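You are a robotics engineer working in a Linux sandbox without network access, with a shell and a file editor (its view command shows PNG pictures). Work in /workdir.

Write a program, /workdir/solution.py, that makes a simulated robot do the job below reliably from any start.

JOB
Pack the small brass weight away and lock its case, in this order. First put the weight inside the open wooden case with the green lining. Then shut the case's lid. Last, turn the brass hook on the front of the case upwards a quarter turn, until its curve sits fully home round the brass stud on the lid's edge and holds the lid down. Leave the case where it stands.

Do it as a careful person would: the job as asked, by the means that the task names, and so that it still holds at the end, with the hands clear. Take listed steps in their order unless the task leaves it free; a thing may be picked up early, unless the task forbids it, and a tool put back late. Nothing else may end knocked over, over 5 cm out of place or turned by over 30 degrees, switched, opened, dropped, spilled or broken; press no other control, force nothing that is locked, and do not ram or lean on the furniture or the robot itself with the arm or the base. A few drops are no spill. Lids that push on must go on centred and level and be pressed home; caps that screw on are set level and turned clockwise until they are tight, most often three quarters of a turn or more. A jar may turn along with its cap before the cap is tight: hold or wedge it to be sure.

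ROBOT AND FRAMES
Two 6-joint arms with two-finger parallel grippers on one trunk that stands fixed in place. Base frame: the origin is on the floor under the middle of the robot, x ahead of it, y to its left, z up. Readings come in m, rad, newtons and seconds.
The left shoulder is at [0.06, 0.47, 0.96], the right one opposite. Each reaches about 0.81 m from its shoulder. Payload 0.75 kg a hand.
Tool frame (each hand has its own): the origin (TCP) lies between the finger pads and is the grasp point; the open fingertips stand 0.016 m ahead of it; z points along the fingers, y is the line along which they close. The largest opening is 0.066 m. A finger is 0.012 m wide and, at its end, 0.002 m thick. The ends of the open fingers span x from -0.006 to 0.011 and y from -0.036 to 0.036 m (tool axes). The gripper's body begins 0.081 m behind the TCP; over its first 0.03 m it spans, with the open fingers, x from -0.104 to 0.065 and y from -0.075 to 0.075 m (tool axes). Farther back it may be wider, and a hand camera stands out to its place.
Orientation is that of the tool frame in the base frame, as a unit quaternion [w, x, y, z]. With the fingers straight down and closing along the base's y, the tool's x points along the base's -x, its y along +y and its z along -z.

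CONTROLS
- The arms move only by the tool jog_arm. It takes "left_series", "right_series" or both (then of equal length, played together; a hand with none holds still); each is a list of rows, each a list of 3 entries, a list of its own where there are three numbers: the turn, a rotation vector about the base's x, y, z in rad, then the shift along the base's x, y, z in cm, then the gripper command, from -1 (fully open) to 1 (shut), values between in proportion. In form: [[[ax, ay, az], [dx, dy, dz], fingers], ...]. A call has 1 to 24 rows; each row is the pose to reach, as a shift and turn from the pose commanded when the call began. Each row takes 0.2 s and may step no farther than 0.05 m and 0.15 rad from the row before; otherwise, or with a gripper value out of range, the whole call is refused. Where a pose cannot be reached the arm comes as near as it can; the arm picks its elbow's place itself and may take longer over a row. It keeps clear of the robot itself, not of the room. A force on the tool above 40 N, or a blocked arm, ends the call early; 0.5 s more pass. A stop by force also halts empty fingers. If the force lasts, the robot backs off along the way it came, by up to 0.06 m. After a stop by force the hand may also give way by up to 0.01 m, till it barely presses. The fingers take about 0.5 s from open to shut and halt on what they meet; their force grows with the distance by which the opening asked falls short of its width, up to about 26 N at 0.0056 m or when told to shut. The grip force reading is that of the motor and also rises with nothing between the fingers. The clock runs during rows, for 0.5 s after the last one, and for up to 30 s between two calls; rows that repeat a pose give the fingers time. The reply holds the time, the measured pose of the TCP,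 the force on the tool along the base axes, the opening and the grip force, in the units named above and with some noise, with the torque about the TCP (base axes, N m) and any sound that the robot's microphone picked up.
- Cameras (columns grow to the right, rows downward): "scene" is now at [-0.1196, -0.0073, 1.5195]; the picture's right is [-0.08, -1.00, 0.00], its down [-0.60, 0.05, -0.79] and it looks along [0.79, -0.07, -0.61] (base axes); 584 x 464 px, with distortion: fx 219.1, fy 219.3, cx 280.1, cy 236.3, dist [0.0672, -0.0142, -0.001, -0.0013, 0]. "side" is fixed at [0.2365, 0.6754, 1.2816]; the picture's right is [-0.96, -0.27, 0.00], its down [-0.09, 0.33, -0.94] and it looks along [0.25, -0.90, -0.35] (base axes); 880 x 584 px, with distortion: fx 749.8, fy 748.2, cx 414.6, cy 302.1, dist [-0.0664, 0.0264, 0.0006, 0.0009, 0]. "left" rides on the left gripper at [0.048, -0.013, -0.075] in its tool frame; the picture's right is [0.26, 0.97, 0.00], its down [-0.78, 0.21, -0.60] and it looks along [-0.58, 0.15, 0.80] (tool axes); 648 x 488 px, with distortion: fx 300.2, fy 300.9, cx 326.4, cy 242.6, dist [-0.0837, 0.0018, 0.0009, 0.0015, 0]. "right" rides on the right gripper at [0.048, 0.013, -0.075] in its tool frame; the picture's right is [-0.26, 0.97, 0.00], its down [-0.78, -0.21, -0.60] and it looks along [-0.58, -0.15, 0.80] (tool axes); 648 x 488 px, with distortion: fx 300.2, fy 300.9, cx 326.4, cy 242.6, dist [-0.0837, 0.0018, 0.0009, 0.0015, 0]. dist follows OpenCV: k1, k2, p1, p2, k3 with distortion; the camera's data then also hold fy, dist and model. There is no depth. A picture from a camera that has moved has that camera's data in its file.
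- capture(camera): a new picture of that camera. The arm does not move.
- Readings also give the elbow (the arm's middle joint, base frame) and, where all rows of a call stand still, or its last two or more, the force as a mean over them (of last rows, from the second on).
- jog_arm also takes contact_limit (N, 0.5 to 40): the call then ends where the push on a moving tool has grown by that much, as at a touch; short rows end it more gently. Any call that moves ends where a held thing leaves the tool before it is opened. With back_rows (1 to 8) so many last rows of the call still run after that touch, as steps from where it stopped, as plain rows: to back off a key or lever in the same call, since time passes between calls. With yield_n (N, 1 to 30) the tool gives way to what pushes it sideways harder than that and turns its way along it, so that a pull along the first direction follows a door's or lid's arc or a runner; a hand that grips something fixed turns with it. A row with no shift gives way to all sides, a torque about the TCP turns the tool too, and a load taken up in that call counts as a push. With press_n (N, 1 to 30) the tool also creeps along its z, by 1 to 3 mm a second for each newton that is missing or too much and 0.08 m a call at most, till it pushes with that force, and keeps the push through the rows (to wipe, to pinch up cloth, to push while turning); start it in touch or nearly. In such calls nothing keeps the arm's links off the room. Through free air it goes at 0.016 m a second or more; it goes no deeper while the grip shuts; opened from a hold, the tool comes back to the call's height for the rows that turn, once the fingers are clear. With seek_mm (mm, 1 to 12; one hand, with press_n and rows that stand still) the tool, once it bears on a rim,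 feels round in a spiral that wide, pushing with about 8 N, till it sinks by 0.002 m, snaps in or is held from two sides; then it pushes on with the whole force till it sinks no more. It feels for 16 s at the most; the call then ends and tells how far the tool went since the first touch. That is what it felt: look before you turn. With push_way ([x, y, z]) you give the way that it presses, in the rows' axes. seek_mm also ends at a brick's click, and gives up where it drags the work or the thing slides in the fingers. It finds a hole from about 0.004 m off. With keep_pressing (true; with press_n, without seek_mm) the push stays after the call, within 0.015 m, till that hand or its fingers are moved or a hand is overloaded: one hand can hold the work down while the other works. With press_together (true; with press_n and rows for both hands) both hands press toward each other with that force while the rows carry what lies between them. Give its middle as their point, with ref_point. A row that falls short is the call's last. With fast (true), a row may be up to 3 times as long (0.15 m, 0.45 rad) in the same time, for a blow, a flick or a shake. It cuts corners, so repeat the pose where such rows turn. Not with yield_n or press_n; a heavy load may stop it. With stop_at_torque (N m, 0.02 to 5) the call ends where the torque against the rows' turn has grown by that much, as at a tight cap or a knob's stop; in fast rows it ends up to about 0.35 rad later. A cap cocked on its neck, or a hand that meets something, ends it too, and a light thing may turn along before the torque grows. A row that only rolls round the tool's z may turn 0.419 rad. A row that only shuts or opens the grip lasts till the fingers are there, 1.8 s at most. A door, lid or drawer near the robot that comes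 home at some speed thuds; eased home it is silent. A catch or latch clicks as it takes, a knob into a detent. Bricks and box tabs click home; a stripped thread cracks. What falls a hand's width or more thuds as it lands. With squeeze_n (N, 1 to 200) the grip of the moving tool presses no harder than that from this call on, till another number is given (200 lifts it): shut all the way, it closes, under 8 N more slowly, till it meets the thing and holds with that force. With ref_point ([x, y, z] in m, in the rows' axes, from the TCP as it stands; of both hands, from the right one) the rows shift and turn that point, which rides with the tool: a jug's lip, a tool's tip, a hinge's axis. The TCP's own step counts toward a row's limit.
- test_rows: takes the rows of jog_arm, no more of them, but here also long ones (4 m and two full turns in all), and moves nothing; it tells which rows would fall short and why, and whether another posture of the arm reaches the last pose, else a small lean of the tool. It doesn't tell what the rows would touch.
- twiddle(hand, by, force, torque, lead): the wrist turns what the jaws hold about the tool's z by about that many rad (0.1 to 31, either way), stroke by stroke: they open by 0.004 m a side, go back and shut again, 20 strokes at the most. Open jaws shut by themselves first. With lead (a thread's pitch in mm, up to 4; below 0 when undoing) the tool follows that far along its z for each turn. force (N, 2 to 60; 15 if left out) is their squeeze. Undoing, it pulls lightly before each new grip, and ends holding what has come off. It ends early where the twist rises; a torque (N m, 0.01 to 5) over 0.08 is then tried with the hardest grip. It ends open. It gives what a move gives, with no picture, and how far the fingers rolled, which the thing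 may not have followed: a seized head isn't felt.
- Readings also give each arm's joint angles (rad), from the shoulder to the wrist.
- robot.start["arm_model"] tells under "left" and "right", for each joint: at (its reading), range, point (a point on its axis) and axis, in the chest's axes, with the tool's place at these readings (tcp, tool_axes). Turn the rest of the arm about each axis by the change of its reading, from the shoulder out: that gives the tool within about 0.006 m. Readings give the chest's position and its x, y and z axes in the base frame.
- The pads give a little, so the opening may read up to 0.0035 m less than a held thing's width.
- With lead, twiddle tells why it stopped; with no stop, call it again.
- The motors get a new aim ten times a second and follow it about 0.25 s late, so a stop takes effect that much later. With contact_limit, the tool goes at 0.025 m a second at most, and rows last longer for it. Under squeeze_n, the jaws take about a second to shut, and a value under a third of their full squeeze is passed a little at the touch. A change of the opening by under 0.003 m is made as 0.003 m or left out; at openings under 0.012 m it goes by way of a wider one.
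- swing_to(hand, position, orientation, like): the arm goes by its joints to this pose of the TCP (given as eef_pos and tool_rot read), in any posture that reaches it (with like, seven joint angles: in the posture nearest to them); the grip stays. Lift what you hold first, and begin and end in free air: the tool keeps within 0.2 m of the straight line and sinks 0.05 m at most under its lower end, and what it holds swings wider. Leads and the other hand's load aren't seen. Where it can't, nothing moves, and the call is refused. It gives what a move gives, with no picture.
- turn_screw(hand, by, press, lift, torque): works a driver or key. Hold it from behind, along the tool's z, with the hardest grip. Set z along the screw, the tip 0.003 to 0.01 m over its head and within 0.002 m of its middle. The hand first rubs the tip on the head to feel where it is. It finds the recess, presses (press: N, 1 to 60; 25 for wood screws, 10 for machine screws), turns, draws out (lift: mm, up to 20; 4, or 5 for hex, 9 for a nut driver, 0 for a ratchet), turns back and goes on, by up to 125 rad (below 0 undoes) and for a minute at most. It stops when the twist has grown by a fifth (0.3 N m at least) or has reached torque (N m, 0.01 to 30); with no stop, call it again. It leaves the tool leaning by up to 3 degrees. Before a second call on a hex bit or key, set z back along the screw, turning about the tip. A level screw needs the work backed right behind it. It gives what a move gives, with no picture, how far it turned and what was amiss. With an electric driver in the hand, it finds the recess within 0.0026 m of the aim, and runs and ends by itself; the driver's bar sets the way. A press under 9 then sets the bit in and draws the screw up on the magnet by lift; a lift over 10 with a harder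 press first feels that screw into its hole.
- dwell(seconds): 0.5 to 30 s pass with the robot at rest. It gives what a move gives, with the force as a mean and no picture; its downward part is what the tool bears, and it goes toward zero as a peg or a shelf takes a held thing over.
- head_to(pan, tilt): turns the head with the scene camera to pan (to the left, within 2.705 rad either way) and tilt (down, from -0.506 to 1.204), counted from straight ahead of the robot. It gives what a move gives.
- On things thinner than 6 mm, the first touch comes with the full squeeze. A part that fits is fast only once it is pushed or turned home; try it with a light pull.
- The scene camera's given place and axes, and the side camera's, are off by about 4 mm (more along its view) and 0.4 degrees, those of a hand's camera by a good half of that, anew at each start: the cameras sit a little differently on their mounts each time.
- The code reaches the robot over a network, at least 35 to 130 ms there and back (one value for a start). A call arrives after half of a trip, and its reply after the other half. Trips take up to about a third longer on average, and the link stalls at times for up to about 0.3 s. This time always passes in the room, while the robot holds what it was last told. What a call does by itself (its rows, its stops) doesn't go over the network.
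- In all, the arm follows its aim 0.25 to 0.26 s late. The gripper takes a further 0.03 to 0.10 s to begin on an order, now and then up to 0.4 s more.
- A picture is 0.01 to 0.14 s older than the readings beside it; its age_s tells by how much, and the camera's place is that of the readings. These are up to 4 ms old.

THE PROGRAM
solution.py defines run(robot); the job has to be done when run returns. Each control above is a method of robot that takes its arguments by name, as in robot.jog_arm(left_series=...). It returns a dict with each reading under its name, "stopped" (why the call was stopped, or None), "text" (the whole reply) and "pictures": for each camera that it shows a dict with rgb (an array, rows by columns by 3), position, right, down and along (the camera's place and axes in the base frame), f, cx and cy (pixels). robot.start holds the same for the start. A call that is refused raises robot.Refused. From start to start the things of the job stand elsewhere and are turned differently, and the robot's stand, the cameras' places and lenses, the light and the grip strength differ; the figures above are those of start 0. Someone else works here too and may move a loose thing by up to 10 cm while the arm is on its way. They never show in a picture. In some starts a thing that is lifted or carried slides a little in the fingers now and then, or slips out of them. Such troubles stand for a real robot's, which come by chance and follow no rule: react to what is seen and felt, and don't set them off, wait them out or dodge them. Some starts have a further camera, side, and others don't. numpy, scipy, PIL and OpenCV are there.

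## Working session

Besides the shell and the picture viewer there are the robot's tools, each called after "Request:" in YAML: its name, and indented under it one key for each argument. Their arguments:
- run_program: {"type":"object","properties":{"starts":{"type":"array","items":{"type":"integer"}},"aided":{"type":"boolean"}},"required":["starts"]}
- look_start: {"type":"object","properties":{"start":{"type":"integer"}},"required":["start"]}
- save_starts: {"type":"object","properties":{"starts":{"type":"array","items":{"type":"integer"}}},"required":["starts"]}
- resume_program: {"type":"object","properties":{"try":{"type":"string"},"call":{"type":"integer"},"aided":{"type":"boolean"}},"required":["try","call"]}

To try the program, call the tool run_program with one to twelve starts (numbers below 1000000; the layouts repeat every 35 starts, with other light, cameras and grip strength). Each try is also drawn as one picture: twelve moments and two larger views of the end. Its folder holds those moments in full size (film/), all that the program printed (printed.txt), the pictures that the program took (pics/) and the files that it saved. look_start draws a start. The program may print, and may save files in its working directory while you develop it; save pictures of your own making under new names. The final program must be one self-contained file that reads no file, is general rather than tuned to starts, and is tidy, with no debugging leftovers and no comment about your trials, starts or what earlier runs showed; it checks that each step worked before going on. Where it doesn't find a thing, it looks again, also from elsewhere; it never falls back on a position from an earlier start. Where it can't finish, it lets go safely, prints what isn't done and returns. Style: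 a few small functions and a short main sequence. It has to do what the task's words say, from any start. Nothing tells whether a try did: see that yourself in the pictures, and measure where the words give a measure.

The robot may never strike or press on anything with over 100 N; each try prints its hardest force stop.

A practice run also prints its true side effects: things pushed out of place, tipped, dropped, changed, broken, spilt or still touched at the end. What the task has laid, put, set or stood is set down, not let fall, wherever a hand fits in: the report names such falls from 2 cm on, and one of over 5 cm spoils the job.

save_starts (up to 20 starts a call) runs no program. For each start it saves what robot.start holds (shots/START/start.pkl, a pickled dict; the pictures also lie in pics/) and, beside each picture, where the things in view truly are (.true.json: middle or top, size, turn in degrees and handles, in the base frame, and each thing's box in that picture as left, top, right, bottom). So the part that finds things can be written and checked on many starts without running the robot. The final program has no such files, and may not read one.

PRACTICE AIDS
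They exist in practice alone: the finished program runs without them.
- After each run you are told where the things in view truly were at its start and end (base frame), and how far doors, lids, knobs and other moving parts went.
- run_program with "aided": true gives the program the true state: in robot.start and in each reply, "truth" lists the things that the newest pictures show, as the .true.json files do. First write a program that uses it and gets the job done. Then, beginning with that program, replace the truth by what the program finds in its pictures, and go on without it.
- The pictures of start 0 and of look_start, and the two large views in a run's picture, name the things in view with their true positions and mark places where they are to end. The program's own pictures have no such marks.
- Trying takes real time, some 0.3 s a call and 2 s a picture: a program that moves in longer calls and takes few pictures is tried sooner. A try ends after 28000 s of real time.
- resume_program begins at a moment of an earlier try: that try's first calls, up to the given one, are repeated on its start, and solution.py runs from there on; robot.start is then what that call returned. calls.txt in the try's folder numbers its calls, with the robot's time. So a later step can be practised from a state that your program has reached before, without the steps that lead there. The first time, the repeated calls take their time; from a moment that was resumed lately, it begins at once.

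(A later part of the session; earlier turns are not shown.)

Request:
run_program:
  starts: [367,368,371,372,374,375,376,378,379,380,382]

```text
start 367: the program ran to its end; ended at 321 s after 112 calls; force stops 0; side effects: none; picture: runs/031_start367/film.png
truly, at the start (base frame, m): 20 gram weight middle [0.428, 0.129, 0.86], turned 150.0 degrees; weight case middle [0.55, 0.05, 0.872], turned -90.0 degrees; weight case lid middle [0.622, 0.05, 0.947], turned to 100.0 degrees (shut 0.0, open 100.0); weight case hook middle [0.491, -0.008, 0.873], turned to 90.0 degrees (shut 0.0, open 90.0); travelling microscope screw drum middle [0.554, 0.368, 1.12], turned to 0.0 degrees (shut 0.0, open 3600.0)
truly, at the end (base frame, m): 20 gram weight middle [0.564, 0.082, 0.868], turned 158.0 degrees; weight case middle [0.554, 0.052, 0.872], turned -91.0 degrees; weight case lid middle [0.554, 0.052, 0.902], turned to -0.0 degrees (shut 0.0, open 100.0); weight case hook middle [0.495, 0.004, 0.889], turned to 0.0 degrees (shut 0.0, open 90.0); travelling microscope screw drum middle [0.554, 0.368, 1.12], turned to 0.0 degrees (shut 0.0, open 3600.0)
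truly, parts that move: weight case lid turns from 0 (shut) to 100 (open) degrees: 100 at the start, -0 to 100 on the way, -0 at the end; weight case hook turns from 0 (shut) to 90 (open) degrees: 90 at the start, -0 to 90 on the way, 0 at the end; travelling microscope screw drum turns from 0 (shut) to 3600 (open) degrees: 0 at the start, 0 to 0 on the way, 0 at the end; microscope bench third top drawer slides from 0 (shut) to 370 (open) mm: 0 at the start, 0 to 0 on the way, 0 at the end; microscope bench third upper drawer slides from 0 (shut) to 370 (open) mm: 0 at the start, 0 to 0 on the way, 0 at the end; travelling microscope carriage slides from 0 (shut) to 50 (open) mm: 0 at the start, 0 to 0 on the way, 0 at the end
Done.

start 368: the program ran to its end; ended at 315 s after 111 calls; force stops 0; side effects: none; picture: runs/031_start368/film.png
truly, at the start (base frame, m): 20 gram weight middle [0.453, 0.15, 0.86], turned -102.0 degrees; weight case middle [0.491, -0.07, 0.872], turned -94.0 degrees; weight case lid middle [0.563, -0.075, 0.947], turned to 100.0 degrees (shut 0.0, open 100.0); weight case hook middle [0.428, -0.124, 0.873], turned to 90.0 degrees (shut 0.0, open 90.0); travelling microscope screw drum middle [0.554, 0.368, 1.12], turned to 0.0 degrees (shut 0.0, open 3600.0)
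truly, at the end (base frame, m): 20 gram weight middle [0.503, -0.028, 0.868], turned -129.0 degrees; weight case middle [0.496, -0.066, 0.872], turned -94.0 degrees; weight case lid middle [0.495, -0.066, 0.902], turned to -0.0 degrees (shut 0.0, open 100.0); weight case hook middle [0.433, -0.11, 0.889], turned to 0.0 degrees (shut 0.0, open 90.0); travelling microscope screw drum middle [0.554, 0.368, 1.12], turned to 0.0 degrees (shut 0.0, open 3600.0)
truly, parts that move: weight case lid turns from 0 (shut) to 100 (open) degrees: 100 at the start, -0 to 100 on the way, -0 at the end; weight case hook turns from 0 (shut) to 90 (open) degrees: 90 at the start, -0 to 90 on the way, 0 at the end; travelling microscope screw drum turns from 0 (shut) to 3600 (open) degrees: 0 at the start, 0 to 0 on the way, 0 at the end; microscope bench third top drawer slides from 0 (shut) to 370 (open) mm: 0 at the start, 0 to 0 on the way, 0 at the end; microscope bench third upper drawer slides from 0 (shut) to 370 (open) mm: 0 at the start, 0 to 0 on the way, 0 at the end
Done.

start 371: the program ran to its end; ended at 326 s after 114 calls; force stops 0; side effects: none; picture: runs/031_start371/film.png
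truly, at the start (base frame, m): 20 gram weight middle [0.462, 0.099, 0.86], turned -123.0 degrees; weight case middle [0.565, 0.03, 0.872], turned -80.0 degrees; weight case lid middle [0.636, 0.042, 0.947], turned to 100.0 degrees (shut 0.0, open 100.0); weight case hook middle [0.517, -0.037, 0.873], turned to 90.0 degrees (shut 0.0, open 90.0); travelling microscope screw drum middle [0.554, 0.318, 1.12], turned to 0.0 degrees (shut 0.0, open 3600.0)
truly, at the end (base frame, m): 20 gram weight middle [0.575, 0.069, 0.868], turned -128.0 degrees; weight case middle [0.568, 0.035, 0.872], turned -81.0 degrees; weight case lid middle [0.568, 0.034, 0.902], turned to -0.0 degrees (shut 0.0, open 100.0); weight case hook middle [0.518, -0.023, 0.889], turned to 0.0 degrees (shut 0.0, open 90.0); travelling microscope screw drum middle [0.554, 0.318, 1.12], turned to 0.0 degrees (shut 0.0, open 3600.0)
truly, parts that move: weight case lid turns from 0 (shut) to 100 (open) degrees: 100 at the start, -0 to 100 on the way, -0 at the end; weight case hook turns from 0 (shut) to 90 (open) degrees: 90 at the start, -0 to 90 on the way, 0 at the end; travelling microscope screw drum turns from 0 (shut) to 3600 (open) degrees: 0 at the start, 0 to 0 on the way, 0 at the end; microscope bench third top drawer slides from 0 (shut) to 370 (open) mm: 0 at the start, 0 to 0 on the way, 0 at the end; microscope bench third upper drawer slides from 0 (shut) to 370 (open) mm: 0 at the start, 0 to 0 on the way, 0 at the end; travelling microscope carriage slides from 0 (shut) to 50 (open) mm: 0 at the start, 0 to 0 on the way, 0 at the end
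Done.

start 372: the program ran to its end; ended at 329 s after 110 calls; force stops 0; side effects: none; picture: runs/031_start372/film.png
truly, at the start (base frame, m): 20 gram weight middle [0.442, 0.171, 0.86], turned 89.0 degrees; weight case middle [0.585, 0.082, 0.872], turned -94.0 degrees; weight case lid middle [0.657, 0.077, 0.947], turned to 100.0 degrees (shut 0.0, open 100.0); weight case hook middle [0.523, 0.028, 0.873], turned to 90.0 degrees (shut 0.0, open 90.0); travelling microscope screw drum middle [0.554, 0.418, 1.12], turned to 0.0 degrees (shut 0.0, open 3600.0)
truly, at the end (base frame, m): 20 gram weight middle [0.597, 0.115, 0.868], turned 85.0 degrees; weight case middle [0.587, 0.085, 0.872], turned -94.0 degrees; weight case lid middle [0.587, 0.085, 0.902], turned to -0.0 degrees (shut 0.0, open 100.0); weight case hook middle [0.525, 0.04, 0.889], turned to 0.0 degrees (shut 0.0, open 90.0); travelling microscope screw drum middle [0.554, 0.418, 1.12], turned to 0.0 degrees (shut 0.0, open 3600.0)
truly, parts that move: weight case lid turns from 0 (shut) to 100 (open) degrees: 100 at the start, -0 to 100 on the way, -0 at the end; weight case hook turns from 0 (shut) to 90 (open) degrees: 90 at the start, -0 to 90 on the way, 0 at the end; travelling microscope screw drum turns from 0 (shut) to 3600 (open) degrees: 0 at the start, 0 to 0 on the way, 0 at the end; microscope bench third top drawer slides from 0 (shut) to 370 (open) mm: 0 at the start, 0 to 0 on the way, 0 at the end; microscope bench third upper drawer slides from 0 (shut) to 370 (open) mm: 0 at the start, 0 to 0 on the way, 0 at the end; travelling microscope carriage slides from 0 (shut) to 50 (open) mm: 0 at the start, 0 to 0 on the way, 0 at the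 end
Done.

start 374: the program ran to its end; ended at 326 s after 112 calls; force stops 0; side effects: none; picture: runs/031_start374/film.png
truly, at the start (base frame, m): 20 gram weight middle [0.471, 0.197, 0.86], turned 54.0 degrees; weight case middle [0.55, 0.1, 0.872], turned -90.0 degrees; weight case lid middle [0.622, 0.1, 0.947], turned to 100.0 degrees (shut 0.0, open 100.0); weight case hook middle [0.491, 0.042, 0.873], turned to 90.0 degrees (shut 0.0, open 90.0); travelling microscope screw drum middle [0.554, 0.418, 1.12], turned to 0.0 degrees (shut 0.0, open 3600.0)
truly, at the end (base frame, m): 20 gram weight middle [0.561, 0.109, 0.868], turned 53.0 degrees; weight case middle [0.552, 0.102, 0.872], turned -91.0 degrees; weight case lid middle [0.552, 0.102, 0.902], turned to -0.0 degrees (shut 0.0, open 100.0); weight case hook middle [0.493, 0.054, 0.889], turned to 0.0 degrees (shut 0.0, open 90.0); travelling microscope screw drum middle [0.554, 0.418, 1.12], turned to 0.0 degrees (shut 0.0, open 3600.0)
truly, parts that move: weight case lid turns from 0 (shut) to 100 (open) degrees: 100 at the start, -0 to 100 on the way, -0 at the end; weight case hook turns from 0 (shut) to 90 (open) degrees: 90 at the start, -0 to 90 on the way, 0 at the end; travelling microscope screw drum turns from 0 (shut) to 3600 (open) degrees: 0 at the start, 0 to 0 on the way, 0 at the end; microscope bench third top drawer slides from 0 (shut) to 370 (open) mm: 0 at the start, 0 to 0 on the way, 0 at the end; microscope bench third upper drawer slides from 0 (shut) to 370 (open) mm: 0 at the start, 0 to 0 on the way, 0 at the end; travelling microscope carriage slides from 0 (shut) to 50 (open) mm: 0 at the start, 0 to 0 on the way, 0 at the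 end
Done.

start 375: the program ran to its end; ended at 312 s after 103 calls; force stops 0; side effects: none; picture: runs/031_start375/film.png
truly, at the start (base frame, m): 20 gram weight middle [0.41, 0.126, 0.86], turned -29.0 degrees; weight case middle [0.527, -0.04, 0.872], turned -100.0 degrees; weight case lid middle [0.598, -0.053, 0.947], turned to 100.0 degrees (shut 0.0, open 100.0); weight case hook middle [0.459, -0.087, 0.873], turned to 90.0 degrees (shut 0.0, open 90.0); travelling microscope screw drum middle [0.554, 0.368, 1.12], turned to 0.0 degrees (shut 0.0, open 3600.0)
truly, at the end (base frame, m): 20 gram weight middle [0.557, -0.002, 0.868], turned -35.0 degrees; weight case middle [0.53, -0.037, 0.872], turned -101.0 degrees; weight case lid middle [0.53, -0.037, 0.902], turned to -0.0 degrees (shut 0.0, open 100.0); weight case hook middle [0.463, -0.073, 0.889], turned to 0.0 degrees (shut 0.0, open 90.0); travelling microscope screw drum middle [0.554, 0.368, 1.12], turned to 0.0 degrees (shut 0.0, open 3600.0)
truly, parts that move: weight case lid turns from 0 (shut) to 100 (open) degrees: 100 at the start, -0 to 100 on the way, -0 at the end; weight case hook turns from 0 (shut) to 90 (open) degrees: 90 at the start, -0 to 90 on the way, 0 at the end; travelling microscope screw drum turns from 0 (shut) to 3600 (open) degrees: 0 at the start, 0 to 0 on the way, 0 at the end; microscope bench third top drawer slides from 0 (shut) to 370 (open) mm: 0 at the start, 0 to 0 on the way, 0 at the end; microscope bench third upper drawer slides from 0 (shut) to 370 (open) mm: 0 at the start, 0 to 0 on the way, 0 at the end; travelling microscope carriage slides from 0 (shut) to 50 (open) mm: 0 at the start, 0 to 0 on the way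, 0 at the end
Done.

start 376: the program ran to its end; ended at 349 s after 114 calls; force stops 0; side effects: none; picture: runs/031_start376/film.png
truly, at the start (base frame, m): 20 gram weight middle [0.432, 0.037, 0.86], turned 88.0 degrees; weight case middle [0.522, -0.021, 0.872], turned -89.0 degrees; weight case lid middle [0.594, -0.019, 0.947], turned to 100.0 degrees (shut 0.0, open 100.0); weight case hook middle [0.465, -0.08, 0.873], turned to 90.0 degrees (shut 0.0, open 90.0); travelling microscope screw drum middle [0.554, 0.318, 1.12], turned to 0.0 degrees (shut 0.0, open 3600.0)
truly, at the end (base frame, m): 20 gram weight middle [0.547, -0.044, 0.868], turned 32.0 degrees; weight case middle [0.526, -0.016, 0.872], turned -90.0 degrees; weight case lid middle [0.526, -0.016, 0.902], turned to -0.0 degrees (shut 0.0, open 100.0); weight case hook middle [0.468, -0.064, 0.889], turned to 0.0 degrees (shut 0.0, open 90.0); travelling microscope screw drum middle [0.554, 0.318, 1.12], turned to 0.0 degrees (shut 0.0, open 3600.0)
truly, parts that move: weight case lid turns from 0 (shut) to 100 (open) degrees: 100 at the start, -0 to 100 on the way, -0 at the end; weight case hook turns from 0 (shut) to 90 (open) degrees: 90 at the start, -0 to 90 on the way, 0 at the end; travelling microscope screw drum turns from 0 (shut) to 3600 (open) degrees: 0 at the start, 0 to 0 on the way, 0 at the end; microscope bench third top drawer slides from 0 (shut) to 370 (open) mm: 0 at the start, 0 to 0 on the way, 0 at the end; microscope bench third upper drawer slides from 0 (shut) to 370 (open) mm: 0 at the start, 0 to 0 on the way, 0 at the end
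Done.

start 378: the program ran to its end; ended at 344 s after 115 calls; force stops 0; side effects: none; picture: runs/031_start378/film.png
truly, at the start (base frame, m): 20 gram weight middle [0.427, 0.104, 0.86], turned -13.0 degrees; weight case middle [0.468, -0.047, 0.872], turned -99.0 degrees; weight case lid middle [0.54, -0.058, 0.947], turned to 100.0 degrees (shut 0.0, open 100.0); weight case hook middle [0.401, -0.096, 0.873], turned to 90.0 degrees (shut 0.0, open 90.0); travelling microscope screw drum middle [0.554, 0.368, 1.12], turned to 0.0 degrees (shut 0.0, open 3600.0)
truly, at the end (base frame, m): 20 gram weight middle [0.484, -0.013, 0.868], turned -4.0 degrees; weight case middle [0.47, -0.045, 0.872], turned -99.0 degrees; weight case lid middle [0.47, -0.045, 0.902], turned to -0.0 degrees (shut 0.0, open 100.0); weight case hook middle [0.405, -0.083, 0.889], turned to 0.0 degrees (shut 0.0, open 90.0); travelling microscope screw drum middle [0.554, 0.368, 1.12], turned to 0.0 degrees (shut 0.0, open 3600.0)
truly, parts that move: weight case lid turns from 0 (shut) to 100 (open) degrees: 100 at the start, -0 to 100 on the way, -0 at the end; weight case hook turns from 0 (shut) to 90 (open) degrees: 90 at the start, -0 to 90 on the way, 0 at the end; travelling microscope screw drum turns from 0 (shut) to 3600 (open) degrees: 0 at the start, 0 to 0 on the way, 0 at the end; microscope bench third top drawer slides from 0 (shut) to 370 (open) mm: 0 at the start, 0 to 0 on the way, 0 at the end; microscope bench third upper drawer slides from 0 (shut) to 370 (open) mm: 0 at the start, 0 to 0 on the way, 0 at the end
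Done.

start 379: the program ran to its end; ended at 766 s after 247 calls; force stops 0; side effects: none; picture: runs/031_start379/film.png
truly, at the start (base frame, m): 20 gram weight middle [0.464, 0.079, 0.86], turned -119.0 degrees; weight case middle [0.55, 0.05, 0.872], turned -90.0 degrees; weight case lid middle [0.622, 0.05, 0.947], turned to 100.0 degrees (shut 0.0, open 100.0); weight case hook middle [0.491, -0.008, 0.873], turned to 90.0 degrees (shut 0.0, open 90.0); travelling microscope screw drum middle [0.554, 0.368, 1.12], turned to 0.0 degrees (shut 0.0, open 3600.0)
truly, at the end (base frame, m): 20 gram weight middle [0.562, 0.073, 0.865], turned -91.0 degrees; weight case middle [0.55, 0.05, 0.872], turned -90.0 degrees; weight case lid middle [0.55, 0.05, 0.902], turned to -0.0 degrees (shut 0.0, open 100.0); weight case hook middle [0.492, -0.009, 0.873], turned to 90.0 degrees (shut 0.0, open 90.0); travelling microscope screw drum middle [0.554, 0.368, 1.12], turned to 0.0 degrees (shut 0.0, open 3600.0)
truly, parts that move: weight case lid turns from 0 (shut) to 100 (open) degrees: 100 at the start, -0 to 100 on the way, -0 at the end; weight case hook turns from 0 (shut) to 90 (open) degrees: 90 at the start, 90 to 90 on the way, 90 at the end; travelling microscope screw drum turns from 0 (shut) to 3600 (open) degrees: 0 at the start, 0 to 0 on the way, 0 at the end; microscope bench third top drawer slides from 0 (shut) to 370 (open) mm: 0 at the start, 0 to 0 on the way, 0 at the end; microscope bench third upper drawer slides from 0 (shut) to 370 (open) mm: 0 at the start, 0 to 0 on the way, 0 at the end; travelling microscope carriage slides from 0 (shut) to 50 (open) mm: 0 at the start, 0 to 0 on the way, 0 at the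 end
pack_weight: the left arm stopped short: stopped in row 5 (left hand): the held thing left the tool; the commanded pose is now the measured one
turn_hook: the case is not as expected
turn_hook: the case is not as expected
turn_hook: the case is not as expected
turn_hook: the case is not as expected
turn_hook: the case is not as expected
Not done: turn_hook

start 380: the program ran to its end; ended at 337 s after 113 calls; force stops 0; side effects: none; picture: runs/031_start380/film.png
truly, at the start (base frame, m): 20 gram weight middle [0.396, 0.174, 0.86], turned 178.0 degrees; weight case middle [0.44, -0.047, 0.872], turned -77.0 degrees; weight case lid middle [0.511, -0.031, 0.947], turned to 100.0 degrees (shut 0.0, open 100.0); weight case hook middle [0.396, -0.117, 0.873], turned to 90.0 degrees (shut 0.0, open 90.0); travelling microscope screw drum middle [0.554, 0.368, 1.12], turned to 0.0 degrees (shut 0.0, open 3600.0)
truly, at the end (base frame, m): 20 gram weight middle [0.446, -0.028, 0.868], turned -151.0 degrees; weight case middle [0.441, -0.043, 0.872], turned -78.0 degrees; weight case lid middle [0.441, -0.043, 0.902], turned to -0.0 degrees (shut 0.0, open 100.0); weight case hook middle [0.394, -0.103, 0.889], turned to 0.0 degrees (shut 0.0, open 90.0); travelling microscope screw drum middle [0.554, 0.368, 1.12], turned to 0.0 degrees (shut 0.0, open 3600.0)
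truly, parts that move: weight case lid turns from 0 (shut) to 100 (open) degrees: 100 at the start, -0 to 100 on the way, -0 at the end; weight case hook turns from 0 (shut) to 90 (open) degrees: 90 at the start, -0 to 90 on the way, 0 at the end; travelling microscope screw drum turns from 0 (shut) to 3600 (open) degrees: 0 at the start, 0 to 0 on the way, 0 at the end; microscope bench third top drawer slides from 0 (shut) to 370 (open) mm: 0 at the start, 0 to 0 on the way, 0 at the end; microscope bench third upper drawer slides from 0 (shut) to 370 (open) mm: 0 at the start, 0 to 0 on the way, 0 at the end
Done.

start 382: the program ran to its end; ended at 437 s after 134 calls; force stops 0; side effects: none; picture: runs/031_start382/film.png
truly, at the start (base frame, m): 20 gram weight middle [0.424, 0.134, 0.86], turned -37.0 degrees; weight case middle [0.517, 0.099, 0.872], turned -98.0 degrees; weight case lid middle [0.589, 0.088, 0.947], turned to 100.0 degrees (shut 0.0, open 100.0); weight case hook middle [0.45, 0.05, 0.873], turned to 90.0 degrees (shut 0.0, open 90.0); travelling microscope screw drum middle [0.554, 0.368, 1.12], turned to 0.0 degrees (shut 0.0, open 3600.0)
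truly, at the end (base frame, m): 20 gram weight middle [0.527, 0.099, 0.868], turned -20.0 degrees; weight case middle [0.518, 0.1, 0.872], turned -99.0 degrees; weight case lid middle [0.518, 0.1, 0.902], turned to -0.0 degrees (shut 0.0, open 100.0); weight case hook middle [0.452, 0.061, 0.889], turned to 0.0 degrees (shut 0.0, open 90.0); travelling microscope screw drum middle [0.554, 0.368, 1.12], turned to 0.0 degrees (shut 0.0, open 3600.0)
truly, parts that move: weight case lid turns from 0 (shut) to 100 (open) degrees: 100 at the start, -0 to 100 on the way, -0 at the end; weight case hook turns from 0 (shut) to 90 (open) degrees: 90 at the start, -0 to 90 on the way, 0 at the end; travelling microscope screw drum turns from 0 (shut) to 3600 (open) degrees: 0 at the start, 0 to 0 on the way, 0 at the end; microscope bench third top drawer slides from 0 (shut) to 370 (open) mm: 0 at the start, 0 to 0 on the way, 0 at the end; microscope bench third upper drawer slides from 0 (shut) to 370 (open) mm: 0 at the start, 0 to 0 on the way, 0 at the end; travelling microscope carriage slides from 0 (shut) to 50 (open) mm: 0 at the start, 0 to 0 on the way, 0 at the end
pack_weight: the weight is gone from its place
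Done.
```

```bash
cd /workdir; P=runs/031_start379/pics; ls $P | grep png | tr '\n' ' '
```

```text
000_left.png 000_right.png 000_scene.png 000_side.png 008_scene.png 011_right.png 014_right.png 016_right.png 019_right.png 022_right.png 028_left.png 031_left.png 033_left.png 038_left.png 041_left.png 051_scene.png 054_right.png 056_right.png 059_right.png 061_right.png 064_right.png 069_left.png 072_left.png 074_left.png 078_left.png 080_left.png 087_left.png 093_left.png 100_right.png 106_right.png 126_right.png 130_right.png 133_right.png 147_right.png 157_scene.png 162_right.png 165_right.png 178_right.png 188_scene.png 192_right.png 196_right.png 209_right.png 220_scene.png 224_right.png 228_right.png 244_right.png 254_scene.png 258_right.png 262_right.png 275_right.png 
```

```bash
cd /workdir && ls runs | tail -5 && ls runs/031_start379 && cat runs/031_start379/printed.txt | head -50 && ls runs/031_start379/pics | head -100 && wc -l core.py job.py solution.py && md5sum solution.py good_029.py
```

```text
031_start376
031_start378
031_start379
031_start380
031_start382
calls.txt
film
film.png
pics
printed.txt
solution.py
pack_weight: the left arm stopped short: stopped in row 5 (left hand): the held thing left the tool; the commanded pose is now the measured one
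turn_hook: the case is not as expected
turn_hook: the case is not as expected
turn_hook: the case is not as expected
turn_hook: the case is not as expected
turn_hook: the case is not as expected
Not done: turn_hook
000_left.json
000_left.png
000_right.json
000_right.png
000_scene.json
000_scene.png
000_side.json
000_side.png
008_scene.json
008_scene.png
011_right.json
011_right.png
014_right.json
014_right.png
016_right.json
016_right.png
019_right.json
019_right.png
022_right.json
022_right.png
028_left.json
028_left.png
031_left.json
031_left.png
033_left.json
033_left.png
038_left.json
038_left.png
041_left.json
041_left.png
051_scene.json
051_scene.png
054_right.json
054_right.png
056_right.json
056_right.png
059_right.json
059_right.png
061_right.json
061_right.png
064_right.json
064_right.png
069_left.json
069_left.png
072_left.json
072_left.png
074_left.json
074_left.png
078_left.json
078_left.png
080_left.json
080_left.png
087_left.json
087_left.png
093_left.json
093_left.png
100_right.json
100_right.png
106_right.json
106_right.png
126_right.json
126_right.png
130_right.json
130_right.png
133_right.json
133_right.png
147_right.json
147_right.png
157_scene.json
157_scene.png
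162_right.json
162_right.png
165_right.json
165_right.png
178_right.json
178_right.png
188_scene.json
188_scene.png
192_right.json
192_right.png
196_right.json
196_right.png
209_right.json
209_right.png
220_scene.json
220_scene.png
224_right.json
224_right.png
228_right.json
228_right.png
244_right.json
244_right.png
254_scene.json
254_scene.png
258_right.json
258_right.png
262_right.json
262_right.png
275_right.json
275_right.png
   652 core.py
   489 job.py
  1126 solution.py
  2267 total
148c84a694a37394ae9b7a43034e3e9d  solution.py
148c84a694a37394ae9b7a43034e3e9d  good_029.py
```

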